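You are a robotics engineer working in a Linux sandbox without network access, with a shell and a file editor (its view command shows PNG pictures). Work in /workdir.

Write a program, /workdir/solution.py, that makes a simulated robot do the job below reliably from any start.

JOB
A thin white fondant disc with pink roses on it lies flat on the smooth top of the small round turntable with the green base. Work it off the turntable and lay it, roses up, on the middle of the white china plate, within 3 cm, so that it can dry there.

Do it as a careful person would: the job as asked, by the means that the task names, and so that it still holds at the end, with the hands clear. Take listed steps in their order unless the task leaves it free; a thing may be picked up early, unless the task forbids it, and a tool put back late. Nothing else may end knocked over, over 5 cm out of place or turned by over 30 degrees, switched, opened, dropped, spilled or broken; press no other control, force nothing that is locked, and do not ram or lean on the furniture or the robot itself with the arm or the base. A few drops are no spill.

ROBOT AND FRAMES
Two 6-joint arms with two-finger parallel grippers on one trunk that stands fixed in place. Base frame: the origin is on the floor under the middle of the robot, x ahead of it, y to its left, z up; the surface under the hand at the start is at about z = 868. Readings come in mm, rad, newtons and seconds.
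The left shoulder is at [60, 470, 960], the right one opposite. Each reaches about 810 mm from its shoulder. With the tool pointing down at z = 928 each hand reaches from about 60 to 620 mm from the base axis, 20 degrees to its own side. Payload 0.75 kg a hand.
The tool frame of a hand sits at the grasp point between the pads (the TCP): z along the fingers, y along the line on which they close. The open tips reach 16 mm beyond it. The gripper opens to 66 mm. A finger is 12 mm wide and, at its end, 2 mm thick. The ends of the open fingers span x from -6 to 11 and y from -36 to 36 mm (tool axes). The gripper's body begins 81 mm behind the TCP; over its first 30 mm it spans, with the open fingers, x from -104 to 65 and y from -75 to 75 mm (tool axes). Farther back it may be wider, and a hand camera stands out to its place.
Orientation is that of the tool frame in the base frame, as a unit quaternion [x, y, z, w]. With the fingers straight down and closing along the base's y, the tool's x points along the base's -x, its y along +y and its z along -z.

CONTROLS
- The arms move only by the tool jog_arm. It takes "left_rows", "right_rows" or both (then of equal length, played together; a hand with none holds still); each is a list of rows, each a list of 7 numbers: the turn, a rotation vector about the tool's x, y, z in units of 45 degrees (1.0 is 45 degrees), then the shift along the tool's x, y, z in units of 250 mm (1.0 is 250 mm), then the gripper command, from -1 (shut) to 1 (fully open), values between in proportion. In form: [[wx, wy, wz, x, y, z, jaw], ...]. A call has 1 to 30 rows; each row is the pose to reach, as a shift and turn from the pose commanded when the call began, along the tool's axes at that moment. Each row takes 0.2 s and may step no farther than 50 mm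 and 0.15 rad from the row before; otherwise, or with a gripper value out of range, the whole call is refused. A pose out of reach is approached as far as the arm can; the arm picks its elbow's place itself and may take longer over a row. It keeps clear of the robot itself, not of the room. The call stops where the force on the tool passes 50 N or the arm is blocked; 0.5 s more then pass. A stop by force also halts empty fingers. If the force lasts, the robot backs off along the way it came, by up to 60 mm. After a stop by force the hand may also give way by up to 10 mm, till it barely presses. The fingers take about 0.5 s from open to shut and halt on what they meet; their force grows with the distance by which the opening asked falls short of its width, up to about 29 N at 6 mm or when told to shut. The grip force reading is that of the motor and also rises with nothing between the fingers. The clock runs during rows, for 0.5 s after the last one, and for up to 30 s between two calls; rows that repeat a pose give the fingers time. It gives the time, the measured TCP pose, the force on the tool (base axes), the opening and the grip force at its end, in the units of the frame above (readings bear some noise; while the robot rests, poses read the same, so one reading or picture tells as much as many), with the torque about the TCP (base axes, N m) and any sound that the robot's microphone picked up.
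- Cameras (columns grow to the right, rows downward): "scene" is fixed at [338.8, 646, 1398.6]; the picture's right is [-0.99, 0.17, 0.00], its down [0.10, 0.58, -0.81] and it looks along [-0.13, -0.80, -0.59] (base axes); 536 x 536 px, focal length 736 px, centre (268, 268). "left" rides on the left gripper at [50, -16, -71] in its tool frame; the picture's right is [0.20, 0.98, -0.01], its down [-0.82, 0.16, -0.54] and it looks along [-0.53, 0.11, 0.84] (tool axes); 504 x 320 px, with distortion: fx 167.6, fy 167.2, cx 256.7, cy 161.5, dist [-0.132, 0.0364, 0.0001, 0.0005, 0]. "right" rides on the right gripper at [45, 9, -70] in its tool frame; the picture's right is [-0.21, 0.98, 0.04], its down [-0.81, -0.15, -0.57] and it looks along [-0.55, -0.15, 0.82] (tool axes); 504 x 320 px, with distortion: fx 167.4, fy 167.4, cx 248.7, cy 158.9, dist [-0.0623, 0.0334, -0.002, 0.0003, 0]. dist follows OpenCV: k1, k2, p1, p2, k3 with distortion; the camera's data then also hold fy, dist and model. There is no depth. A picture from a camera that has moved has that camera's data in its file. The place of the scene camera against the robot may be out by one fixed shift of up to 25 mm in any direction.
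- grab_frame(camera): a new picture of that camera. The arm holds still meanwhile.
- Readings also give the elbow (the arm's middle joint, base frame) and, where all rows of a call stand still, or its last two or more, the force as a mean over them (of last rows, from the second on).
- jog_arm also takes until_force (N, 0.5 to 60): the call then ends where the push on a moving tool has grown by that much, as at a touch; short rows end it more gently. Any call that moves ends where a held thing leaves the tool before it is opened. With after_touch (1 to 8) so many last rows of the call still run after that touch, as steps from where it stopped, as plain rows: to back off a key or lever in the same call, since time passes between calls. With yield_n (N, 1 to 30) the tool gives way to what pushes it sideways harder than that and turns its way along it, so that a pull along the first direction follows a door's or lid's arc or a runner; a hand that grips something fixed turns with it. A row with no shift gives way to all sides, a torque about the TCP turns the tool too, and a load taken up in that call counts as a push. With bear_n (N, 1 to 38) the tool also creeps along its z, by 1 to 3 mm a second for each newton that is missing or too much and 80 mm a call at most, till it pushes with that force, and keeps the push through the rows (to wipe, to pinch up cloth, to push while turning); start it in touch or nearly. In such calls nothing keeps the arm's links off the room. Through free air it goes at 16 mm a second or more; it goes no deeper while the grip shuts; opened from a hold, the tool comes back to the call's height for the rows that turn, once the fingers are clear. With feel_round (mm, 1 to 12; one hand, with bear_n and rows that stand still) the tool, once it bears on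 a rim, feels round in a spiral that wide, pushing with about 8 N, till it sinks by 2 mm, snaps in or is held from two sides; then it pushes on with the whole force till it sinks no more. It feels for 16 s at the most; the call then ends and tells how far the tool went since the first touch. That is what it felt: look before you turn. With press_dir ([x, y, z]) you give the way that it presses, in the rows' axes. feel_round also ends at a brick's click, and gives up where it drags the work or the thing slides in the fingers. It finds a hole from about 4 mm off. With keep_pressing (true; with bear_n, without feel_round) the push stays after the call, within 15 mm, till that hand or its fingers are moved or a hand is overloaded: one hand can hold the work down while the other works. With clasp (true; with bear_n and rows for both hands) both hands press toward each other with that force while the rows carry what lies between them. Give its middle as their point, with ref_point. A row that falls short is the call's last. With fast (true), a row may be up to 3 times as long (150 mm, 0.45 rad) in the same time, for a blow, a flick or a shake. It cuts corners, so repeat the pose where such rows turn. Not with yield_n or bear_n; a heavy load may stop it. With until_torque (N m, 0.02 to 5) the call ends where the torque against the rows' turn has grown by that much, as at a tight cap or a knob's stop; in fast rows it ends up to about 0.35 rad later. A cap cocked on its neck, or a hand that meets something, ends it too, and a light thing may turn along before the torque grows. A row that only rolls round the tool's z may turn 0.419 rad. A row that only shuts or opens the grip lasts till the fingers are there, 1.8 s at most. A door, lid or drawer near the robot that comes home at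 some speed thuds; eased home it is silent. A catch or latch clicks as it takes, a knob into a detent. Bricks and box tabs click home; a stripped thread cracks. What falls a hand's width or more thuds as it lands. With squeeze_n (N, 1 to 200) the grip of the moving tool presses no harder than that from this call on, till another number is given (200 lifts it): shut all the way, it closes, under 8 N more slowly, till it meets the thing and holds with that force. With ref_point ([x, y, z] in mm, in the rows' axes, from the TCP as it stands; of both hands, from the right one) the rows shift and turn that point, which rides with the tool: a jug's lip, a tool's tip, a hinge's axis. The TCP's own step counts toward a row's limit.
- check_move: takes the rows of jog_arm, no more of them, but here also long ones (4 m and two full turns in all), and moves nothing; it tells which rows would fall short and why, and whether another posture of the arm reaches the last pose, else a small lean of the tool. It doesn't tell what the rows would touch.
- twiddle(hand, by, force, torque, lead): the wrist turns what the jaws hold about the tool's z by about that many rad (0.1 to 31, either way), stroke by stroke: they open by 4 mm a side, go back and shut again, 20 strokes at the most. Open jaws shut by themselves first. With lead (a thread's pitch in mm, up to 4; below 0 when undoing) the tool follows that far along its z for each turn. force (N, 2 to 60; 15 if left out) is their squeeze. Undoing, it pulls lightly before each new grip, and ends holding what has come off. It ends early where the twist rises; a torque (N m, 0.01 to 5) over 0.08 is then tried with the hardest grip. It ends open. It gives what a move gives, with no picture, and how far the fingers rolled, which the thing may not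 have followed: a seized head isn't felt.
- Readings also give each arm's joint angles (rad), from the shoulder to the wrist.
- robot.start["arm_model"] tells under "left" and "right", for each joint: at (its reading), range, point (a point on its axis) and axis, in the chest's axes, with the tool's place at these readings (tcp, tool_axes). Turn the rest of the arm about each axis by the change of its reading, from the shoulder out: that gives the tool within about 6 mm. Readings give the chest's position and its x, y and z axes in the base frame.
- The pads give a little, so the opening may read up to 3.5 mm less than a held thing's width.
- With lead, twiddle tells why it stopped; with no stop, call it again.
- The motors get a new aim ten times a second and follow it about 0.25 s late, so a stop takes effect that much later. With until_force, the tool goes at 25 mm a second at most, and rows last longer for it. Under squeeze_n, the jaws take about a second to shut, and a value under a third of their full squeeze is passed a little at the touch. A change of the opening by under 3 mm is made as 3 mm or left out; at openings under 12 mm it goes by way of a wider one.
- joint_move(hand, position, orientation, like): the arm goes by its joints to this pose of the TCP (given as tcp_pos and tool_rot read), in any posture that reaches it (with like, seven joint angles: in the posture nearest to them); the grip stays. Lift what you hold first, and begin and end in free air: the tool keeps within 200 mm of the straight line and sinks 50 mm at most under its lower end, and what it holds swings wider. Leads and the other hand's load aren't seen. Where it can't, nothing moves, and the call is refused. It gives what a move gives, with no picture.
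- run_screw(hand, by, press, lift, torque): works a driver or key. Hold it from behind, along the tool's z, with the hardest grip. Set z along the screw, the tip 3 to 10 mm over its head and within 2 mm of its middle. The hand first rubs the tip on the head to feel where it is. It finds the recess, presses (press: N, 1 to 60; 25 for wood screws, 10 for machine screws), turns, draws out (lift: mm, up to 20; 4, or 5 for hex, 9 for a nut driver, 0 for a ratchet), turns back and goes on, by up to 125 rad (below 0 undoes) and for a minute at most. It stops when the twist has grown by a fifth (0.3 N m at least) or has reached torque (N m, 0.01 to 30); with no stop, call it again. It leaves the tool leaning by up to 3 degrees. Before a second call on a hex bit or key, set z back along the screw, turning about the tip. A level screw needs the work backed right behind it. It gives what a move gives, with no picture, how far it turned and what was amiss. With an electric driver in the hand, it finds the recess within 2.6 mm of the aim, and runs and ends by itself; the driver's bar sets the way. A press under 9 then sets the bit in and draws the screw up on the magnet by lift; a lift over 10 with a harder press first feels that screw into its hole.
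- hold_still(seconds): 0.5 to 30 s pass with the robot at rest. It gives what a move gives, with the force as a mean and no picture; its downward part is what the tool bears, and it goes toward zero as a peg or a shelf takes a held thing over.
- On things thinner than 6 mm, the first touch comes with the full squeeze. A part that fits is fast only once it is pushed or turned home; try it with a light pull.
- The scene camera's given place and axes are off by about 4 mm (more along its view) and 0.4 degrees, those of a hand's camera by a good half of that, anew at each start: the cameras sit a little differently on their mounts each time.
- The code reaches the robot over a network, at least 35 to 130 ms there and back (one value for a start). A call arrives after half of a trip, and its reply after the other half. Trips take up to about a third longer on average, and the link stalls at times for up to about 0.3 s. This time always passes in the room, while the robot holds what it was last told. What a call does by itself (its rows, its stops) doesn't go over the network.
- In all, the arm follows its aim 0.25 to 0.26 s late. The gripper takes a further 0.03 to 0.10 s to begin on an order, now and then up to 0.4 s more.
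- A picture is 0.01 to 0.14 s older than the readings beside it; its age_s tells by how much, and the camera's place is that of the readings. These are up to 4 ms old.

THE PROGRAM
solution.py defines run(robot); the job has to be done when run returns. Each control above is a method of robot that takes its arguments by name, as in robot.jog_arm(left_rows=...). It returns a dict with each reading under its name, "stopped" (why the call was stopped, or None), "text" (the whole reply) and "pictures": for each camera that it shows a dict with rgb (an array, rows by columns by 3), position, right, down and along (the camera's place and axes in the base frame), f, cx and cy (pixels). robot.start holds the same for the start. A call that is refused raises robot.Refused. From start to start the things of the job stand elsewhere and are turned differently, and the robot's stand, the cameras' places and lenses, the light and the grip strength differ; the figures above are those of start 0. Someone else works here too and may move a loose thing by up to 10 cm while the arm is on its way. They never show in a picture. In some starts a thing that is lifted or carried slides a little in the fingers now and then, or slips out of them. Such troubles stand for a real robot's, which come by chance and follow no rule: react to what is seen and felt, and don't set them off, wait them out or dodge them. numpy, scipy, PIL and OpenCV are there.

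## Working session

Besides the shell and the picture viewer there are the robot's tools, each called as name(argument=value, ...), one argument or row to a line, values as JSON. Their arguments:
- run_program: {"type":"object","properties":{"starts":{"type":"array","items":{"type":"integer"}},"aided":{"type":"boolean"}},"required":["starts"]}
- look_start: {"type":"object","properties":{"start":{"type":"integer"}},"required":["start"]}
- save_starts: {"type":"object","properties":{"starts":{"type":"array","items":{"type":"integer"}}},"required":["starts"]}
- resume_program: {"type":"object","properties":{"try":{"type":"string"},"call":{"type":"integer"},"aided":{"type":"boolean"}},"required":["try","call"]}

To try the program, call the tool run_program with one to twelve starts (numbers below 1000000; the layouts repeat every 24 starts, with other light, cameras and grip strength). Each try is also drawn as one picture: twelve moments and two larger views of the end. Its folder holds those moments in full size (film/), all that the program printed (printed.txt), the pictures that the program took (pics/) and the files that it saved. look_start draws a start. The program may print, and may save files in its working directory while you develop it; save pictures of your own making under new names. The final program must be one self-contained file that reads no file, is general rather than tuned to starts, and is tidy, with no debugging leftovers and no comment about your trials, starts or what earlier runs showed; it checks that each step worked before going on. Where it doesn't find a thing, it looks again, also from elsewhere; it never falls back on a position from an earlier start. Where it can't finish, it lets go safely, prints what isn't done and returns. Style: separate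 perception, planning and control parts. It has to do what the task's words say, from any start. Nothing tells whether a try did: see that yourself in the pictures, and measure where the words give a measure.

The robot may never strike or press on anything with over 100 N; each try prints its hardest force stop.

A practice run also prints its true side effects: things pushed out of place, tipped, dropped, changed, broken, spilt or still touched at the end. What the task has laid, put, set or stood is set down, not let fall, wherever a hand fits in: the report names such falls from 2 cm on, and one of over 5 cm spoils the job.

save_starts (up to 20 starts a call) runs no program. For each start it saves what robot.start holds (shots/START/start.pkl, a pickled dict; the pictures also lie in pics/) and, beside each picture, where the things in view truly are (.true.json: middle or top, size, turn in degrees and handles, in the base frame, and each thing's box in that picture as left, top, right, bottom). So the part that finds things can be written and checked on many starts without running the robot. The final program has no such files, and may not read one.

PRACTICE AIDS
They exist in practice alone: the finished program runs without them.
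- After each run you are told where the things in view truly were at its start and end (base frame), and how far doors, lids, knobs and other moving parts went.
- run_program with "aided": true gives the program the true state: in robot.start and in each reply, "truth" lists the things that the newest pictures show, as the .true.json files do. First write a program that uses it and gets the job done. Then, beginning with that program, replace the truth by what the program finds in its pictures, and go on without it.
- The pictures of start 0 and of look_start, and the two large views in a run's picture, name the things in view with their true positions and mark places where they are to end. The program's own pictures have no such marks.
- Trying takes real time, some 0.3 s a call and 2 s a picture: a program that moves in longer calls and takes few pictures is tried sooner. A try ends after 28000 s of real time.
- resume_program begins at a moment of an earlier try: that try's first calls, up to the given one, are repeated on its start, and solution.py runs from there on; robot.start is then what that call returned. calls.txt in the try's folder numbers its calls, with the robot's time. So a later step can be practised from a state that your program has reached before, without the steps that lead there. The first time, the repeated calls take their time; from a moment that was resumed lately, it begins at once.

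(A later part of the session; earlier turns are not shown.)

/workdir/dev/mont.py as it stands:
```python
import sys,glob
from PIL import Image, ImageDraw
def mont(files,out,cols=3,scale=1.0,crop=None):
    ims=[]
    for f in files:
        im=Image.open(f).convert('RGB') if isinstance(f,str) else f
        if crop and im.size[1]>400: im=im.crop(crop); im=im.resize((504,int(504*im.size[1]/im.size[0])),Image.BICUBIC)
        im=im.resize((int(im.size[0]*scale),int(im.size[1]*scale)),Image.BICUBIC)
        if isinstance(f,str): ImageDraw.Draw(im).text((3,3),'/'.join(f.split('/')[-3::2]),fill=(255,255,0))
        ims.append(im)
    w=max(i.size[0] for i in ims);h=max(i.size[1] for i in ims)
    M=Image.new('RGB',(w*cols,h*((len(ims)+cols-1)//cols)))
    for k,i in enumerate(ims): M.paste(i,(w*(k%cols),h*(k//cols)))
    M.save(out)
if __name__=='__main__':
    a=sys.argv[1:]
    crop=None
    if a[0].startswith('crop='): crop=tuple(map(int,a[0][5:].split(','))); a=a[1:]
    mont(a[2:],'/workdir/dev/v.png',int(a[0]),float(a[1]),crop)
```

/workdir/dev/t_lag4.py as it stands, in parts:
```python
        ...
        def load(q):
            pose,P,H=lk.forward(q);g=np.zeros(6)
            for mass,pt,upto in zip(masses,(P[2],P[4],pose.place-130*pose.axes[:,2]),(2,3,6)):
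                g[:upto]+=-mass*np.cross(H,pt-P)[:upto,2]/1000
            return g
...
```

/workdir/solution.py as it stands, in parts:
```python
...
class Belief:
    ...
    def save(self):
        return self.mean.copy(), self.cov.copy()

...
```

View /workdir/dev/ends035.png

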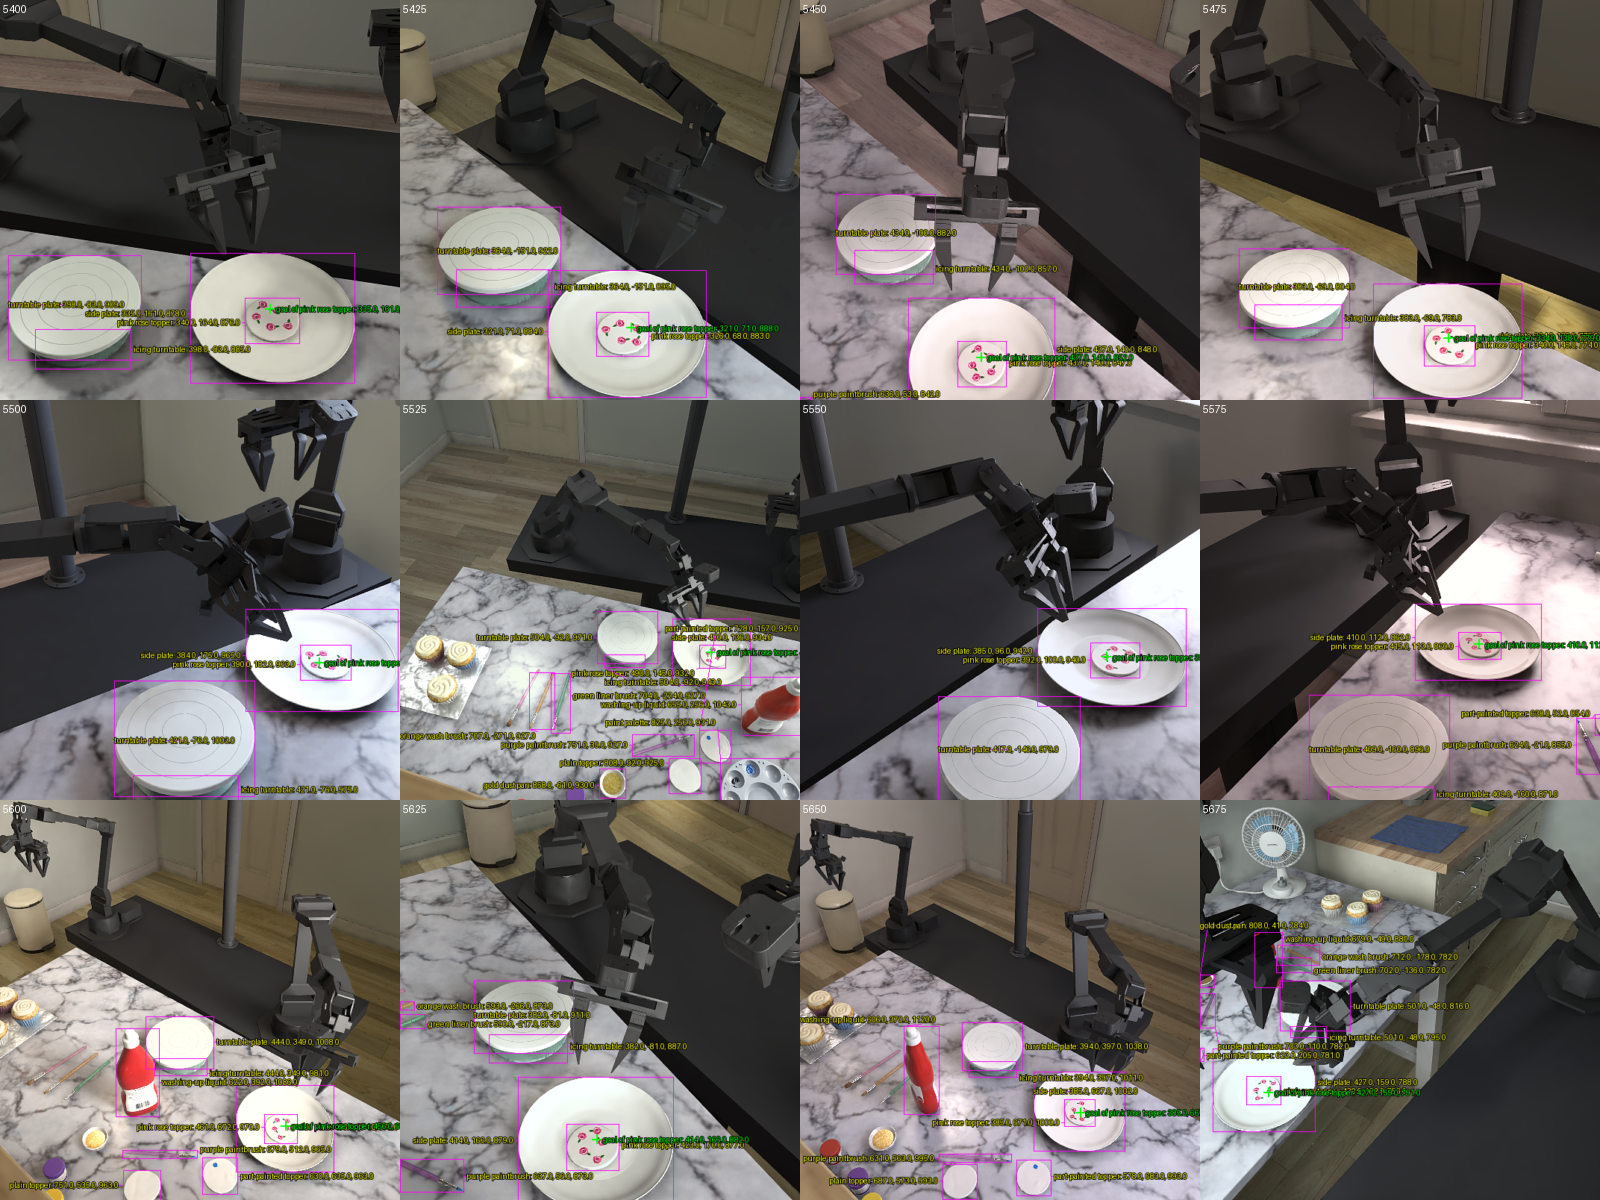

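run_program(
  starts=[5700,5725,5750,5775,5800,5825,5850,5875,5900,5925,5950,5975],
)

```text
start 5700: the program ran to its end; ended at 119 s after 114 calls; force stops 0; side effects: none; picture: runs/036_start5700/film.png
truly, at the start (base frame, mm): pink rose topper middle [422.0, -118.0, 826.0], turned 109.0 degrees; side plate middle [357.0, 107.0, 790.0], turned 145.0 degrees; turntable plate middle [393.0, -130.0, 819.0], turned to 0.0 degrees (shut 0.0, open 360.0); icing turntable middle [393.0, -130.0, 798.0], turned -91.0 degrees; green liner brush middle [577.0, -241.0, 785.0], turned -178.0 degrees; orange wash brush middle [582.0, -283.0, 785.0], turned 178.0 degrees; pink dusting brush middle [587.0, -325.0, 785.0], turned 174.0 degrees; part-painted topper middle [566.0, 110.0, 783.0], turned -114.0 degrees; gold dust pan middle [693.0, -125.0, 787.0], turned -100.0 degrees; plain topper middle [626.0, 51.0, 783.0], turned -87.0 degrees; purple lid middle [739.0, -183.0, 812.0], turned -85.0 degrees; gel colour pot middle [739.0, -183.0, 798.0], turned -85.0 degrees; green lid middle [733.0, -35.0, 812.0], turned -127.0 degrees; cupcake middle [540.0, -498.0, 810.0]; gel colour pot middle [733.0, -35.0, 798.0], turned -127.0 degrees; red lid middle [767.0, -247.0, 812.0], turned -125.0 degrees
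truly, at the end (base frame, mm): pink rose topper middle [361.0, 108.0, 789.0], turned -174.0 degrees; side plate middle [357.0, 107.0, 790.0], turned 145.0 degrees; turntable plate middle [393.0, -130.0, 819.0], turned to 13.3 degrees (shut 0.0, open 360.0); icing turntable middle [393.0, -130.0, 798.0], turned -91.0 degrees; part-painted topper middle [566.0, 110.0, 783.0], turned -114.0 degrees; purple paintbrush middle [609.0, -3.0, 785.0], turned -58.0 degrees; plain topper middle [626.0, 51.0, 783.0], turned -87.0 degrees; paint palette middle [679.0, 185.0, 788.0], turned -91.0 degrees; green liner brush middle [577.0, -241.0, 785.0], turned -178.0 degrees; pink lid middle [737.0, 39.0, 812.0], turned -64.0 degrees; gel colour pot middle [737.0, 39.0, 798.0], turned -64.0 degrees; gold dust pan middle [693.0, -125.0, 787.0], turned -100.0 degrees; fondant lump middle [580.0, 404.0, 792.0]; green lid middle [733.0, -35.0, 812.0], turned -127.0 degrees
truly, parts that move: turntable plate turns from 0 (shut) to 360 (open) degrees: 0 at the start, 0 to 13.4 on the way, 13.3 at the end
The disc lies on the middle of the plate.

start 5725: the program ran to its end; ended at 94 s after 93 calls; force stops 0; side effects: none; picture: runs/036_start5725/film.png
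truly, at the start (base frame, mm): pink rose topper middle [426.0, -156.0, 815.0], turned -108.0 degrees; side plate middle [443.0, 61.0, 779.0], turned 112.0 degrees; turntable plate middle [450.0, -174.0, 809.0], turned to 0.0 degrees (shut 0.0, open 360.0); icing turntable middle [450.0, -174.0, 787.0], turned -84.0 degrees; washing-up liquid middle [653.0, -169.0, 870.0], turned 160.0 degrees; green liner brush middle [646.0, -261.0, 774.0], turned -171.0 degrees; orange wash brush middle [656.0, -302.0, 774.0], turned -175.0 degrees; pink dusting brush middle [665.0, -343.0, 774.0], turned -179.0 degrees; purple paintbrush middle [648.0, -22.0, 774.0], turned -51.0 degrees; part-painted topper middle [614.0, 78.0, 772.0], turned -68.0 degrees; gold dust pan middle [745.0, -114.0, 776.0], turned -92.0 degrees
truly, at the end (base frame, mm): pink rose topper middle [443.0, 58.0, 778.0], turned -82.0 degrees; side plate middle [443.0, 61.0, 779.0], turned 112.0 degrees; turntable plate middle [450.0, -174.0, 809.0], turned to 4.6 degrees (shut 0.0, open 360.0); icing turntable middle [450.0, -174.0, 787.0], turned -84.0 degrees; part-painted topper middle [614.0, 78.0, 772.0], turned -68.0 degrees; purple paintbrush middle [648.0, -22.0, 774.0], turned -51.0 degrees; plain topper middle [684.0, 44.0, 772.0], turned -36.0 degrees; washing-up liquid middle [653.0, -169.0, 870.0], turned 160.0 degrees; paint palette middle [657.0, 186.0, 777.0], turned -93.0 degrees; pink lid middle [764.0, 33.0, 800.0], turned -107.0 degrees; gel colour pot middle [764.0, 33.0, 786.0], turned -107.0 degrees; green liner brush middle [646.0, -261.0, 774.0], turned -171.0 degrees; gold dust pan middle [745.0, -114.0, 776.0], turned -92.0 degrees; fondant lump middle [570.0, 377.0, 780.0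]; green lid middle [795.0, -25.0, 800.0], turned -69.0 degrees; orange wash brush middle [656.0, -302.0, 774.0], turned -175.0 degrees
truly, parts that move: turntable plate turns from 0 (shut) to 360 (open) degrees: 0 at the start, 0 to 4.6 on the way, 4.6 at the end
The disc lies on the middle of the plate.

start 5750: the program ran to its end; ended at 95 s after 90 calls; force stops 0; side effects: none; picture: runs/036_start5750/film.png
truly, at the start (base frame, mm): pink rose topper middle [463.0, -385.0, 1012.0], turned 142.0 degrees; side plate middle [427.0, -170.0, 966.0], turned 167.0 degrees; turntable plate middle [469.0, -386.0, 1004.0], turned to 0.0 degrees (shut 0.0, open 360.0); washing-up liquid middle [429.0, -596.0, 1081.0], turned 12.0 degrees; icing turntable middle [469.0, -386.0, 976.0], turned -96.0 degrees; bag of flour middle [678.0, -415.0, 1065.0], turned 85.0 degrees; green liner brush middle [664.0, -529.0, 959.0], turned 177.0 degrees; orange wash brush middle [664.0, -576.0, 959.0], turned 173.0 degrees
truly, at the end (base frame, mm): pink rose topper middle [430.0, -171.0, 964.0], turned 160.0 degrees; side plate middle [427.0, -170.0, 966.0], turned 167.0 degrees; turntable plate middle [470.0, -386.0, 1004.0], turned to 2.6 degrees (shut 0.0, open 360.0); icing turntable middle [470.0, -386.0, 976.0], turned -96.0 degrees; part-painted topper middle [713.0, -152.0, 958.0], turned -93.0 degrees; purple paintbrush middle [724.0, -266.0, 959.0], turned -63.0 degrees; bag of flour middle [678.0, -415.0, 1065.0], turned 85.0 degrees; washing-up liquid middle [429.0, -596.0, 1081.0], turned 12.0 degrees; plain topper middle [786.0, -222.0, 958.0], turned -118.0 degrees
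truly, parts that move: turntable plate turns from 0 (shut) to 360 (open) degrees: 0 at the start, 0 to 2.6 on the way, 2.6 at the end
The disc lies on the middle of the plate.

start 5775: the program ran to its end; ended at 114 s after 101 calls; force stops 0; side effects: none; picture: runs/036_start5775/film.png
truly, at the start (base frame, mm): pink rose topper middle [388.0, -136.0, 825.0], turned -95.0 degrees; side plate middle [432.0, 125.0, 784.0], turned -103.0 degrees; turntable plate middle [420.0, -120.0, 817.0], turned to 0.0 degrees (shut 0.0, open 360.0); icing turntable middle [420.0, -120.0, 793.0], turned -95.0 degrees; part-painted topper middle [636.0, 105.0, 777.0], turned -102.0 degrees; washing-up liquid middle [490.0, 481.0, 876.0], turned -6.0 degrees; purple paintbrush middle [652.0, -2.0, 779.0], turned -61.0 degrees
truly, at the end (base frame, mm): pink rose topper middle [433.0, 126.0, 783.0], turned -28.0 degrees; side plate middle [432.0, 125.0, 784.0], turned -103.0 degrees; turntable plate middle [420.0, -120.0, 817.0], turned to 6.2 degrees (shut 0.0, open 360.0); icing turntable middle [420.0, -120.0, 793.0], turned -95.0 degrees; part-painted topper middle [636.0, 105.0, 777.0], turned -102.0 degrees; purple paintbrush middle [652.0, -2.0, 779.0], turned -61.0 degrees; plain topper middle [685.0, 27.0, 777.0], turned -95.0 degrees; paint palette middle [709.0, 192.0, 782.0], turned -73.0 degrees; green liner brush middle [604.0, -246.0, 779.0], turned 178.0 degrees; pink lid middle [769.0, 23.0, 806.0], turned -68.0 degrees; gel colour pot middle [769.0, 23.0, 792.0], turned -68.0 degrees; washing-up liquid middle [490.0, 481.0, 876.0], turned -6.0 degrees; gold dust pan middle [732.0, -158.0, 781.0], turned -67.0 degrees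; yellow lid middle [785.0, -71.0, 806.0], turned -59.0 degrees; orange wash brush middle [606.0, -290.0, 779.0], turned 174.0 degrees; gel colour pot middle [785.0, -71.0, 792.0], turned -59.0 degrees
truly, parts that move: turntable plate turns from 0 (shut) to 360 (open) degrees: 0 at the start, 0 to 7.3 on the way, 6.2 at the end
Setback: the disc is not where it was expected
The disc lies on the middle of the plate.

start 5800: the program ran to its end; ended at 126 s after 125 calls; force stops 0; side effects: none; picture: runs/036_start5800/film.png
truly, at the start (base frame, mm): pink rose topper middle [410.0, -192.0, 956.0], turned -98.0 degrees; side plate middle [408.0, 40.0, 913.0], turned -44.0 degrees; turntable plate middle [391.0, -226.0, 948.0], turned to -0.0 degrees (shut 0.0, open 360.0); icing turntable middle [391.0, -226.0, 922.0], turned -94.0 degrees; green liner brush middle [578.0, -353.0, 907.0], turned 179.0 degrees; orange wash brush middle [580.0, -397.0, 907.0], turned 175.0 degrees; purple paintbrush middle [625.0, -105.0, 907.0], turned -61.0 degrees; part-painted topper middle [643.0, -35.0, 905.0], turned -94.0 degrees
truly, at the end (base frame, mm): pink rose topper middle [411.0, 41.0, 912.0], turned -82.0 degrees; side plate middle [408.0, 40.0, 913.0], turned -44.0 degrees; turntable plate middle [391.0, -226.0, 948.0], turned to 3.6 degrees (shut 0.0, open 360.0); icing turntable middle [391.0, -226.0, 922.0], turned -94.0 degrees; part-painted topper middle [643.0, -35.0, 905.0], turned -94.0 degrees; purple paintbrush middle [625.0, -105.0, 907.0], turned -61.0 degrees; paint palette middle [710.0, 87.0, 910.0], turned -94.0 degrees; plain topper middle [702.0, -122.0, 905.0], turned -97.0 degrees; pink lid middle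 [754.0, -38.0, 938.0], turned -145.0 degrees; gel colour pot middle [754.0, -38.0, 922.0], turned -145.0 degrees; fondant lump middle [619.0, 323.0, 914.0]
truly, parts that move: turntable plate turns from 0 (shut) to 360 (open) degrees: -0 at the start, -0 to 3.9 on the way, 3.6 at the end
Setback: the disc is not where it was expected
The disc lies on the middle of the plate.

start 5825: the program ran to its end; ended at 112 s after 114 calls; force stops 0; side effects: none; picture: runs/036_start5825/film.png
truly, at the start (base frame, mm): pink rose topper middle [420.0, -88.0, 931.0], turned -168.0 degrees; side plate middle [359.0, 132.0, 889.0], turned -7.0 degrees; turntable plate middle [405.0, -72.0, 923.0], turned to 0.0 degrees (shut 0.0, open 360.0); icing turntable middle [405.0, -72.0, 898.0], turned -84.0 degrees; green liner brush middle [607.0, -163.0, 882.0], turned -171.0 degrees; part-painted topper middle [557.0, 197.0, 881.0], turned -87.0 degrees; orange wash brush middle [616.0, -205.0, 882.0], turned -175.0 degrees; pink dusting brush middle [626.0, -248.0, 882.0], turned -179.0 degrees; purple paintbrush middle [611.0, 84.0, 882.0], turned -51.0 degrees; plain topper middle [661.0, 142.0, 881.0], turned -119.0 degrees; cupcake middle [599.0, -431.0, 908.0]; paint palette middle [655.0, 318.0, 886.0], turned -127.0 degrees; fondant lump middle [534.0, 496.0, 889.0]
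truly, at the end (base frame, mm): pink rose topper middle [361.0, 134.0, 887.0], turned -138.0 degrees; side plate middle [359.0, 132.0, 889.0], turned -7.0 degrees; turntable plate middle [405.0, -72.0, 923.0], turned to 3.6 degrees (shut 0.0, open 360.0); icing turntable middle [405.0, -72.0, 898.0], turned -84.0 degrees; part-painted topper middle [557.0, 197.0, 881.0], turned -87.0 degrees; purple paintbrush middle [611.0, 84.0, 882.0], turned -51.0 degrees; plain topper middle [661.0, 142.0, 881.0], turned -119.0 degrees; green liner brush middle [607.0, -163.0, 882.0], turned -171.0 degrees; orange wash brush middle [616.0, -205.0, 882.0], turned -175.0 degrees; paint palette middle [655.0, 318.0, 886.0], turned -127.0 degrees
truly, parts that move: turntable plate turns from 0 (shut) to 360 (open) degrees: 0 at the start, 0 to 3.6 on the way, 3.6 at the end
The disc lies on the middle of the plate.

start 5850: the program ran to its end; ended at 96 s after 87 calls; force stops 0; side effects: none; picture: runs/036_start5850/film.png
truly, at the start (base frame, mm): pink rose topper middle [417.0, -168.0, 1033.0], turned -90.0 degrees; side plate middle [475.0, 121.0, 985.0], turned -63.0 degrees; turntable plate middle [434.0, -149.0, 1024.0], turned to -0.0 degrees (shut 0.0, open 360.0); icing turntable middle [434.0, -149.0, 995.0], turned -95.0 degrees; washing-up liquid middle [621.0, 313.0, 1100.0], turned -42.0 degrees; green liner brush middle [639.0, -292.0, 977.0], turned 178.0 degrees; part-painted topper middle [670.0, 110.0, 976.0], turned -77.0 degrees
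truly, at the end (base frame, mm): pink rose topper middle [476.0, 123.0, 983.0], turned -60.0 degrees; side plate middle [475.0, 121.0, 985.0], turned -63.0 degrees; turntable plate middle [434.0, -149.0, 1024.0], turned to 0.8 degrees (shut 0.0, open 360.0); icing turntable middle [434.0, -149.0, 995.0], turned -95.0 degrees; part-painted topper middle [670.0, 110.0, 976.0], turned -77.0 degrees; purple paintbrush middle [694.0, -18.0, 977.0], turned -62.0 degrees; washing-up liquid middle [621.0, 313.0, 1100.0], turned -42.0 degrees; plain topper middle [755.0, 4.0, 976.0], turned -94.0 degrees; paint palette middle [799.0, 211.0, 982.0], turned -112.0 degrees; gold dust pan middle [819.0, -117.0, 980.0], turned -97.0 degrees; pink lid middle [862.0, 0.0, 1011.0], turned -69.0 degrees; gel colour pot middle [862.0, 0.0, 994.0], turned -69.0 degrees
truly, parts that move: turntable plate turns from 0 (shut) to 360 (open) degrees: -0 at the start, -0 to 2.5 on the way, 0.8 at the end
The disc lies on the middle of the plate.

start 5875: the program ran to its end; ended at 96 s after 93 calls; force stops 0; side effects: none; picture: runs/036_start5875/film.png
truly, at the start (base frame, mm): pink rose topper middle [382.0, -118.0, 899.0], turned -108.0 degrees; side plate middle [361.0, 101.0, 857.0], turned 98.0 degrees; turntable plate middle [384.0, -118.0, 891.0], turned to -0.0 degrees (shut 0.0, open 360.0); icing turntable middle [384.0, -118.0, 866.0], turned -91.0 degrees; part-painted topper middle [540.0, 125.0, 849.0], turned -140.0 degrees; green liner brush middle [571.0, -232.0, 850.0], turned -178.0 degrees; orange wash brush middle [575.0, -274.0, 850.0], turned 178.0 degrees; pink dusting brush middle [579.0, -317.0, 850.0], turned 174.0 degrees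; purple paintbrush middle [605.0, 10.0, 850.0], turned -58.0 degrees; gold dust pan middle [672.0, -146.0, 854.0], turned -77.0 degrees; plain topper middle [651.0, 38.0, 849.0], turned -72.0 degrees; cupcake middle [531.0, -494.0, 876.0]
truly, at the end (base frame, mm): pink rose topper middle [364.0, 99.0, 855.0], turned -87.0 degrees; side plate middle [361.0, 101.0, 857.0], turned 98.0 degrees; turntable plate middle [384.0, -118.0, 891.0], turned to 3.3 degrees (shut 0.0, open 360.0); icing turntable middle [384.0, -118.0, 866.0], turned -91.0 degrees; part-painted topper middle [540.0, 125.0, 849.0], turned -140.0 degrees; purple paintbrush middle [605.0, 10.0, 850.0], turned -58.0 degrees; plain topper middle [651.0, 38.0, 849.0], turned -72.0 degrees; paint palette middle [671.0, 211.0, 854.0], turned -101.0 degrees; gold dust pan middle [672.0, -146.0, 854.0], turned -77.0 degrees; orange wash brush middle [575.0, -274.0, 850.0], turned 178.0 degrees
truly, parts that move: turntable plate turns from 0 (shut) to 360 (open) degrees: -0 at the start, -0 to 3.8 on the way, 3.3 at the end
The disc lies on the middle of the plate.

start 5900: the program ran to its end; ended at 94 s after 87 calls; force stops 0; side effects: none; picture: runs/036_start5900/film.png
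truly, at the start (base frame, mm): pink rose topper middle [409.0, -110.0, 805.0], turned 122.0 degrees; side plate middle [405.0, 98.0, 768.0], turned 60.0 degrees; turntable plate middle [421.0, -128.0, 798.0], turned to 0.0 degrees (shut 0.0, open 360.0); icing turntable middle [421.0, -128.0, 776.0], turned -96.0 degrees; part-painted topper middle [609.0, 102.0, 761.0], turned -138.0 degrees; green liner brush middle [597.0, -256.0, 762.0], turned 177.0 degrees; orange wash brush middle [597.0, -299.0, 762.0], turned 173.0 degrees; plain topper middle [676.0, 45.0, 761.0], turned -81.0 degrees; purple paintbrush middle [651.0, -20.0, 762.0], turned -63.0 degrees; pink dusting brush middle [598.0, -342.0, 762.0], turned 169.0 degrees
truly, at the end (base frame, mm): pink rose topper middle [407.0, 100.0, 766.0], turned 178.0 degrees; side plate middle [405.0, 98.0, 768.0], turned 60.0 degrees; turntable plate middle [421.0, -128.0, 798.0], turned to 9.4 degrees (shut 0.0, open 360.0); icing turntable middle [421.0, -128.0, 776.0], turned -96.0 degrees; part-painted topper middle [609.0, 102.0, 761.0], turned -138.0 degrees; purple paintbrush middle [651.0, -20.0, 762.0], turned -63.0 degrees; plain topper middle [676.0, 45.0, 761.0], turned -81.0 degrees; green liner brush middle [597.0, -256.0, 762.0], turned 177.0 degrees; paint palette middle [737.0, 179.0, 765.0], turned -71.0 degrees; pink lid middle [774.0, 21.0, 789.0], turned -123.0 degrees; gel colour pot middle [774.0, 21.0, 775.0], turned -123.0 degrees; orange wash brush middle [597.0, -299.0, 762.0], turned 173.0 degrees; yellow lid middle [773.0, -99.0, 789.0], turned -135.0 degrees
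truly, parts that move: turntable plate turns from 0 (shut) to 360 (open) degrees: 0 at the start, 0 to 9.4 on the way, 9.4 at the end
The disc lies on the middle of the plate.

start 5925: the program ran to its end; ended at 110 s after 110 calls; force stops 0; side effects: none; picture: runs/036_start5925/film.png
truly, at the start (base frame, mm): pink rose topper middle [409.0, -130.0, 918.0], turned 167.0 degrees; side plate middle [401.0, 113.0, 876.0], turned 20.0 degrees; turntable plate middle [384.0, -140.0, 911.0], turned to 0.0 degrees (shut 0.0, open 360.0); icing turntable middle [384.0, -140.0, 885.0], turned -91.0 degrees; green liner brush middle [574.0, -254.0, 870.0], turned -178.0 degrees; orange wash brush middle [579.0, -297.0, 870.0], turned 178.0 degrees; purple paintbrush middle [607.0, -8.0, 869.0], turned -58.0 degrees; pink dusting brush middle [583.0, -341.0, 869.0], turned 174.0 degrees; part-painted topper middle [595.0, 89.0, 868.0], turned -91.0 degrees; plain topper middle [637.0, 23.0, 868.0], turned -91.0 degrees; gold dust pan middle [713.0, -189.0, 872.0], turned -97.0 degrees; paint palette middle [684.0, 198.0, 873.0], turned -104.0 degrees; yellow lid middle [737.0, -64.0, 900.0], turned -56.0 degrees; cupcake middle [535.0, -520.0, 895.0]; gel colour pot middle [737.0, -64.0, 884.0], turned -56.0 degrees
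truly, at the end (base frame, mm): pink rose topper middle [406.0, 112.0, 874.0], turned -178.0 degrees; side plate middle [401.0, 113.0, 876.0], turned 20.0 degrees; turntable plate middle [384.0, -139.0, 911.0], turned to 1.1 degrees (shut 0.0, open 360.0); icing turntable middle [384.0, -139.0, 885.0], turned -91.0 degrees; part-painted topper middle [595.0, 89.0, 868.0], turned -91.0 degrees; purple paintbrush middle [607.0, -8.0, 869.0], turned -58.0 degrees; plain topper middle [637.0, 23.0, 868.0], turned -91.0 degrees; paint palette middle [684.0, 198.0, 873.0], turned -104.0 degrees; pink lid middle [723.0, 37.0, 900.0], turned -70.0 degrees; gel colour pot middle [723.0, 37.0, 884.0], turned -70.0 degrees; green liner brush middle [574.0, -254.0, 870.0], turned -178.0 degrees; white lid middle [780.0, 75.0, 900.0], turned -93.0 degrees; gel colour pot middle [780.0, 75.0, 884.0], turned -93.0 degrees; orange wash brush middle [579.0, -297.0, 870.0], turned 178.0 degrees; green lid middle [785.0, -7.0, 900.0], turned -119.0 degrees; gel colour pot middle [785.0, -7.0, 884.0], turned -119.0 degrees
truly, parts that move: turntable plate turns from 0 (shut) to 360 (open) degrees: 0 at the start, 0 to 2.9 on the way, 1.1 at the end
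Setback: the cameras have lost sight of the disc
The disc lies on the middle of the plate.

start 5950: the program ran to its end; ended at 121 s after 115 calls; force stops 0; side effects: none; picture: runs/036_start5950/film.png
truly, at the start (base frame, mm): pink rose topper middle [436.0, -114.0, 878.0], turned 32.0 degrees; side plate middle [467.0, 92.0, 836.0], turned 36.0 degrees; cupcake middle [533.0, -601.0, 855.0]; turntable plate middle [431.0, -133.0, 870.0], turned to 0.0 degrees (shut 0.0, open 360.0); cupcake middle [539.0, -517.0, 855.0]; icing turntable middle [431.0, -133.0, 845.0], turned -97.0 degrees; cake board middle [580.0, -564.0, 828.0], turned -94.0 degrees; washing-up liquid middle [634.0, 231.0, 935.0], turned -121.0 degrees; part-painted topper middle [633.0, 89.0, 828.0], turned -83.0 degrees
truly, at the end (base frame, mm): pink rose topper middle [536.0, 21.0, 834.0], turned 32.0 degrees; side plate middle [534.0, 21.0, 836.0], turned 39.0 degrees; turntable plate middle [431.0, -133.0, 870.0], turned to -1.6 degrees (shut 0.0, open 360.0); icing turntable middle [431.0, -133.0, 845.0], turned -97.0 degrees; part-painted topper middle [633.0, 89.0, 828.0], turned -83.0 degrees; purple paintbrush middle [661.0, -28.0, 830.0], turned -64.0 degrees; washing-up liquid middle [634.0, 231.0, 935.0], turned -121.0 degrees; plain topper middle [740.0, -7.0, 828.0], turned -130.0 degrees; green liner brush middle [604.0, -263.0, 830.0], turned 176.0 degrees; gold dust pan middle [751.0, -149.0, 833.0], turned -62.0 degrees; orange wash brush middle [604.0, -306.0, 830.0], turned 172.0 degrees; pink lid middle [815.0, -13.0, 859.0], turned -93.0 degrees; gel colour pot middle [815.0, -13.0, 844.0], turned -93.0 degrees; paint palette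 middle [771.0, 175.0, 833.0], turned -90.0 degrees; white lid middle [824.0, 45.0, 859.0], turned -45.0 degrees; gel colour pot middle [824.0, 45.0, 844.0], turned -45.0 degrees
truly, parts that move: turntable plate turns from 0 (shut) to 360 (open) degrees: 0 at the start, -2.3 to 0 on the way, -1.6 at the end
The disc lies on the middle of the plate.

start 5975: the program ran to its end; ended at 133 s after 118 calls; force stops 0; side effects: none; picture: runs/036_start5975/film.png
truly, at the start (base frame, mm): pink rose topper middle [543.0, -288.0, 942.0], turned -109.0 degrees; side plate middle [494.0, 65.0, 895.0], turned 89.0 degrees; turntable plate middle [548.0, -265.0, 934.0], turned to 0.0 degrees (shut 0.0, open 360.0); icing turntable middle [548.0, -265.0, 906.0], turned -84.0 degrees
truly, at the end (base frame, mm): pink rose topper middle [500.0, 62.0, 893.0], turned -76.0 degrees; side plate middle [494.0, 65.0, 895.0], turned 89.0 degrees; turntable plate middle [548.0, -265.0, 934.0], turned to 1.5 degrees (shut 0.0, open 360.0); icing turntable middle [548.0, -265.0, 906.0], turned -85.0 degrees; part-painted topper middle [751.0, 11.0, 887.0], turned -84.0 degrees; purple paintbrush middle [775.0, -93.0, 889.0], turned -51.0 degrees; plain topper middle [830.0, -25.0, 887.0], turned -50.0 degrees; paint palette middle [823.0, 149.0, 893.0], turned -89.0 degrees
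truly, parts that move: turntable plate turns from 0 (shut) to 360 (open) degrees: 0 at the start, 0 to 1.5 on the way, 1.5 at the end
The disc lies on the middle of the plate.
```

```bash
cd /workdir && python3 -c "
import glob
from PIL import Image, ImageDraw
fs=sorted(glob.glob('runs/036_start*'))
M=Image.new('RGB',(4*400,3*400))
for k,d in enumerate(fs):
    im=Image.open(d+'/film.png').convert('RGB').crop((120,600,520,1000))
    ImageDraw.Draw(im).text((3,3),d[-4:],fill=(255,255,255))
    M.paste(im,(400*(k%4),400*(k//4)))
M.save('dev/ends036.png')
"; cmp solution.py runs/036_start5975/solution.py && cmp solution.py runs/035_start5400/solution.py && echo same; grep -nE "open\(|pickle|imwrite|\.save\(|truth|start [0-9]" solution.py; grep -n "^import\|^from" solution.py
```

```text
same
570:        present = self.save()
574:        supposed = self.save()
583:        prior_mean, prior_cov = prior or self.save()
772:                self._choose(view, NO_MARKS, self.belief.save(),
852:        before = self.belief.save()
867:        prior, rims = self.belief.save(), []
12:import contextlib
13:import itertools
14:from collections import namedtuple
16:import cv2
17:import numpy as np
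18:from scipy import ndimage
19:from scipy.spatial.transform import Rotation
```

View /workdir/dev/ends036.png

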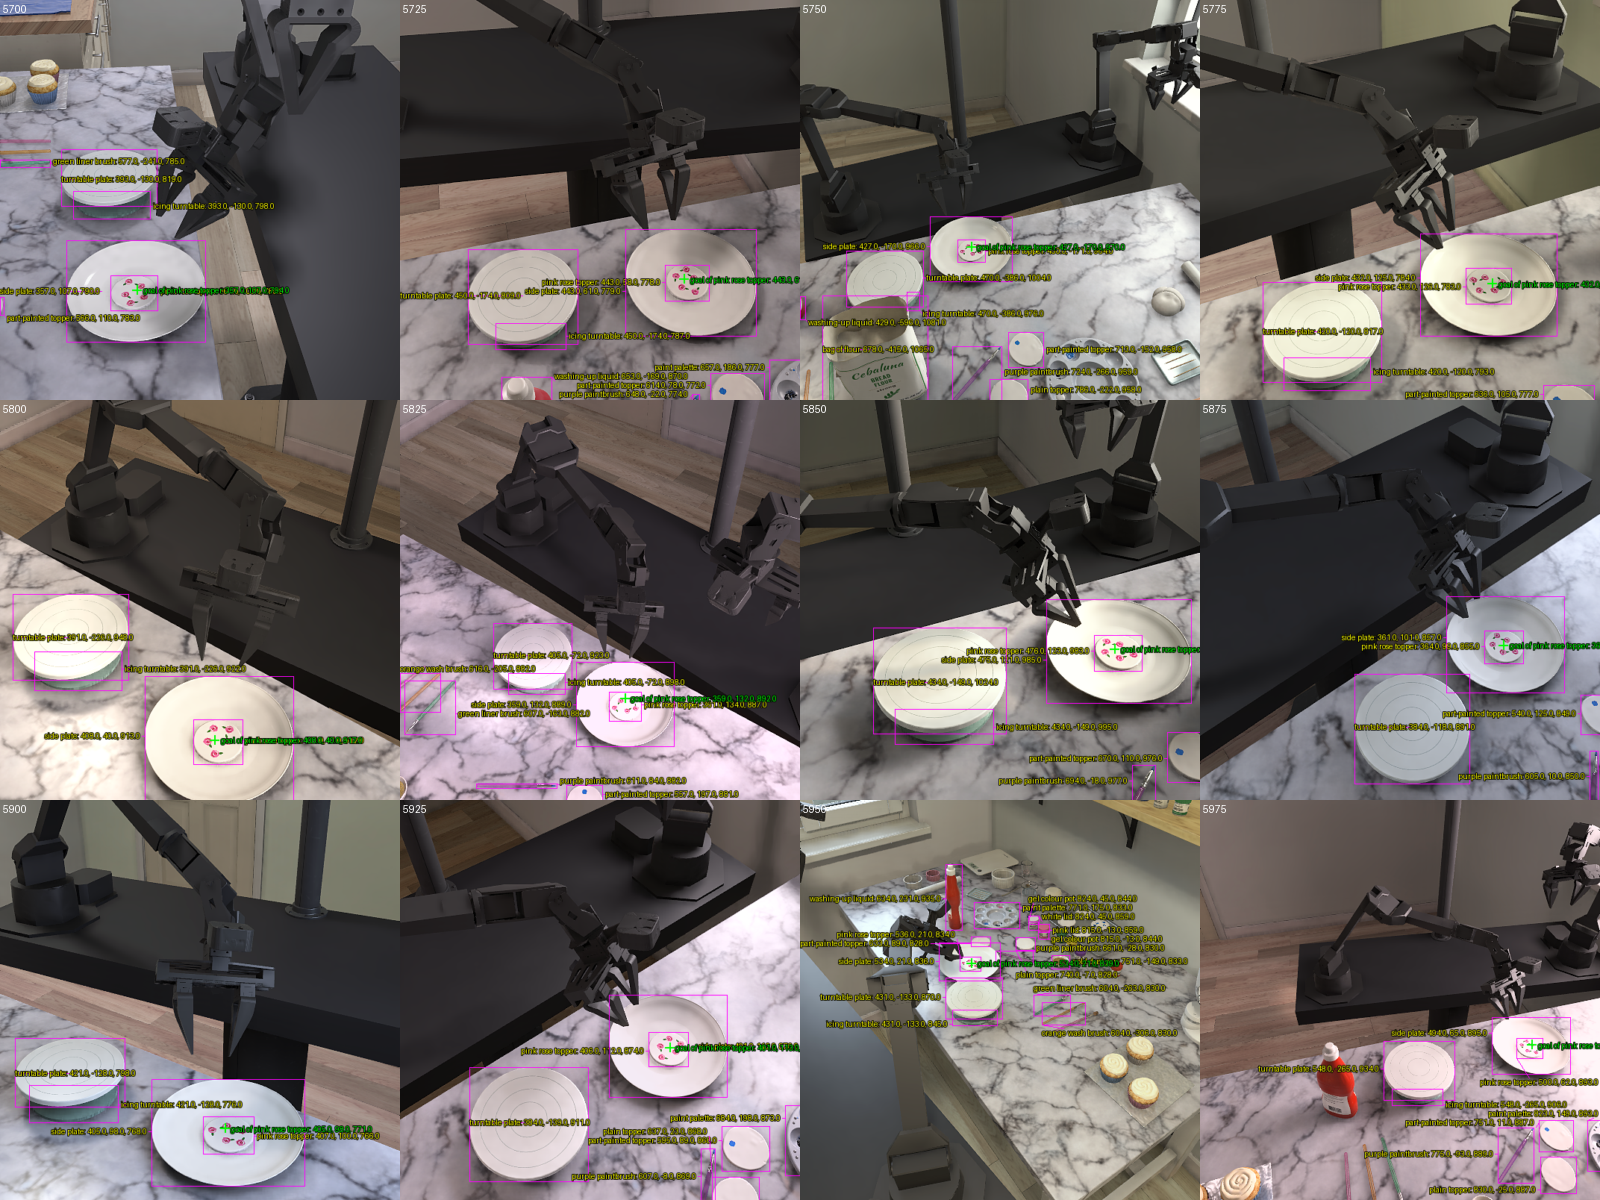

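View /workdir/runs/036_start5950/film.png

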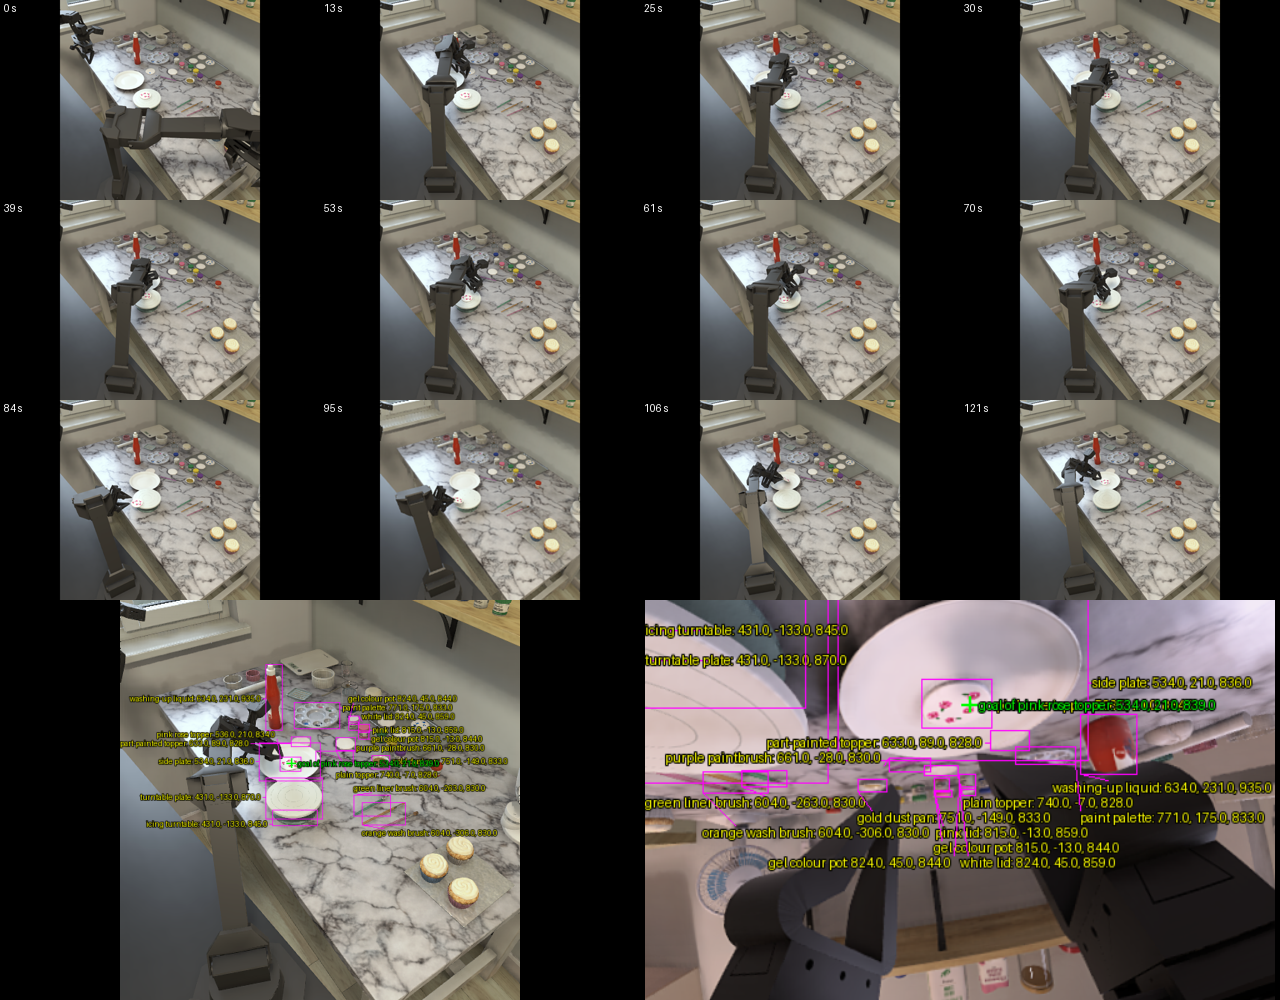

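```bash
cd /workdir && ls runs/036_start5950/pics/*.png | head -40; head -30 runs/036_start5950/calls.txt | cut -c1-160; python3 dev/mont.py 4 0.75 $(ls runs/036_start5950/pics/*right*.png | head -16); python3 - <<'E'
import glob,json
for f in sorted(glob.glob('/workdir/runs/036_start5950/pics/*right*.json'))[:16]:
    d=json.load(open(f)); print(f[-16:], d.get('position'))
E
```

```text
runs/036_start5950/pics/000_left.png
runs/036_start5950/pics/000_right.png
runs/036_start5950/pics/000_scene.png
runs/036_start5950/pics/001_scene.png
runs/036_start5950/pics/003_scene.png
runs/036_start5950/pics/004_right.png
runs/036_start5950/pics/008_scene.png
runs/036_start5950/pics/009_right.png
runs/036_start5950/pics/011_scene.png
runs/036_start5950/pics/012_right.png
runs/036_start5950/pics/014_scene.png
runs/036_start5950/pics/015_right.png
runs/036_start5950/pics/019_scene.png
runs/036_start5950/pics/020_right.png
runs/036_start5950/pics/022_scene.png
runs/036_start5950/pics/023_right.png
runs/036_start5950/pics/025_scene.png
runs/036_start5950/pics/026_right.png
runs/036_start5950/pics/028_scene.png
runs/036_start5950/pics/029_right.png
runs/036_start5950/pics/032_scene.png
runs/036_start5950/pics/033_right.png
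runs/036_start5950/pics/035_scene.png
runs/036_start5950/pics/036_right.png
runs/036_start5950/pics/038_scene.png
runs/036_start5950/pics/039_right.png
runs/036_start5950/pics/041_scene.png
runs/036_start5950/pics/042_right.png
runs/036_start5950/pics/044_scene.png
runs/036_start5950/pics/045_right.png
runs/036_start5950/pics/047_scene.png
runs/036_start5950/pics/048_right.png
runs/036_start5950/pics/054_scene.png
runs/036_start5950/pics/055_right.png
runs/036_start5950/pics/057_scene.png
runs/036_start5950/pics/058_right.png
runs/036_start5950/pics/060_scene.png
runs/036_start5950/pics/061_right.png
runs/036_start5950/pics/063_scene.png
runs/036_start5950/pics/064_right.png
1 0.1 s grab_frame
2 3.5 s jog_arm
3 3.6 s grab_frame
4 3.9 s grab_frame
5 10.5 s jog_arm
6 12.7 s jog_arm
7 12.7 s grab_frame
8 13.0 s grab_frame
9 14.5 s jog_arm
10 14.5 s grab_frame
11 14.8 s grab_frame
12 16.4 s jog_arm
13 16.5 s grab_frame
14 16.8 s grab_frame
15 19.5 s jog_arm
16 24.7 s jog_arm
17 24.8 s grab_frame
18 25.1 s grab_frame
19 26.6 s jog_arm
20 26.7 s grab_frame
21 26.9 s grab_frame
22 28.1 s jog_arm
23 28.1 s grab_frame
24 28.4 s grab_frame
25 29.7 s jog_arm
26 29.7 s grab_frame
27 30.0 s grab_frame
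28 31.7 s jog_arm
29 32.7 s jog_arm
30 32.8 s grab_frame
s/000_right.json [273.7, -715.0, 1157.0]
s/004_right.json [273.9, -714.9, 1157.0]
s/009_right.json [378.3, -78.5, 1071.1]
s/012_right.json [376.1, -107.3, 1061.3]
s/015_right.json [387.6, -106.9, 1013.4]
s/020_right.json [421.4, -138.6, 980.6]
s/023_right.json [421.9, -139.9, 964.3]
s/026_right.json [422.7, -140.8, 956.9]
s/029_right.json [424.0, -141.1, 956.3]
s/033_right.json [422.4, -135.2, 978.4]
s/036_right.json [423.0, -134.5, 966.7]
s/039_right.json [423.6, -135.2, 958.8]
s/042_right.json [421.6, -145.3, 958.6]
s/045_right.json [417.0, -157.9, 959.3]
s/048_right.json [415.1, -162.4, 958.0]
s/055_right.json [414.3, -125.6, 979.5]
```

View /workdir/dev/v.png

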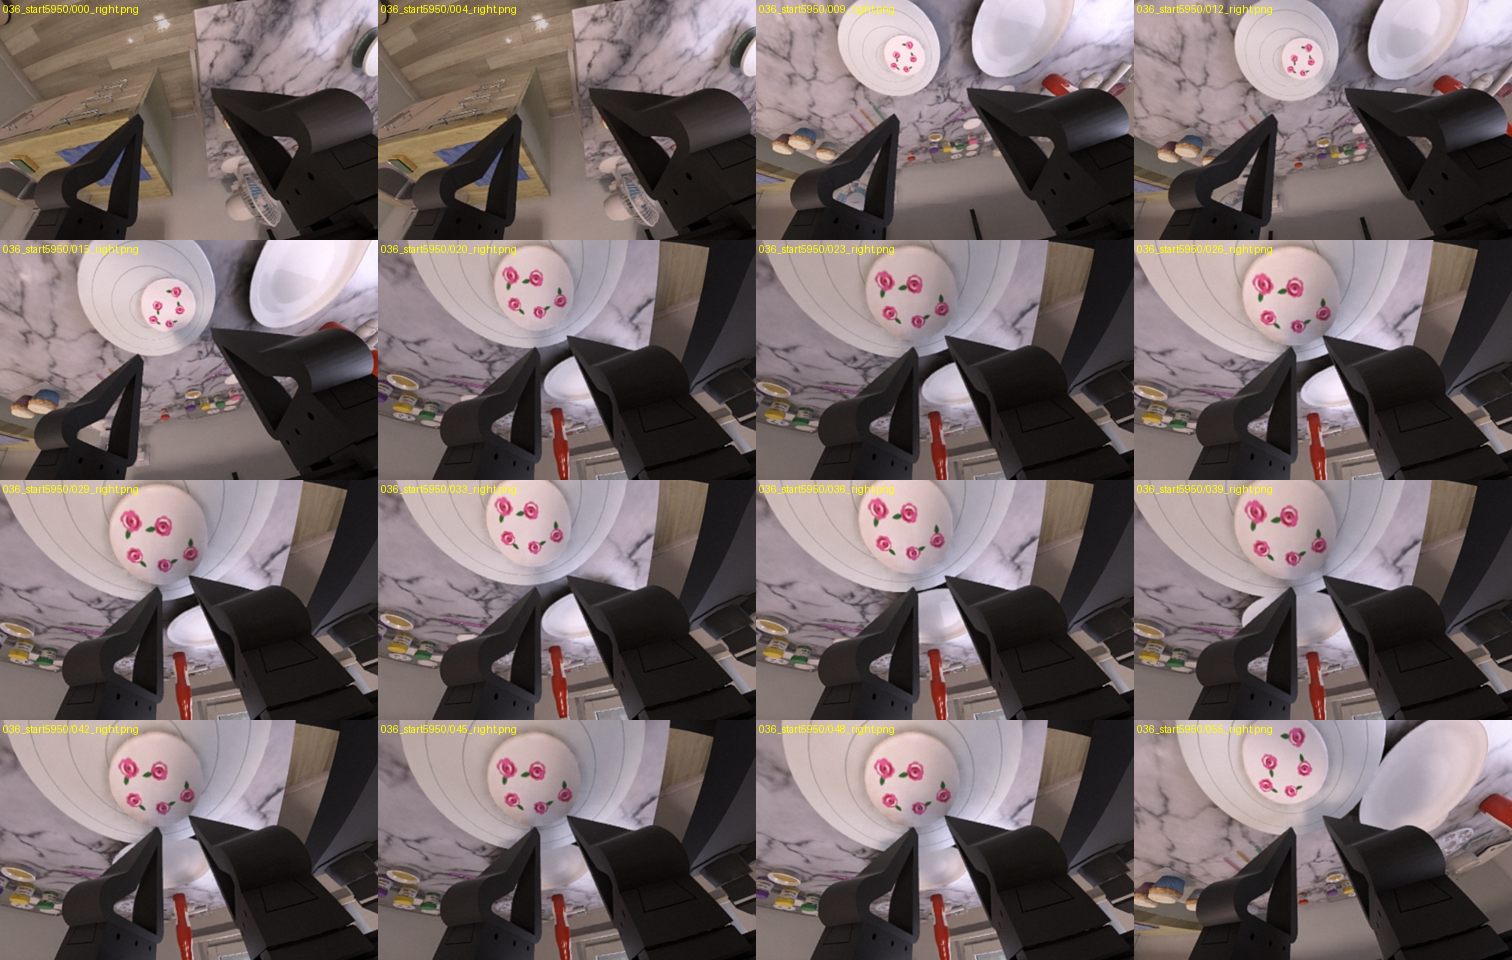

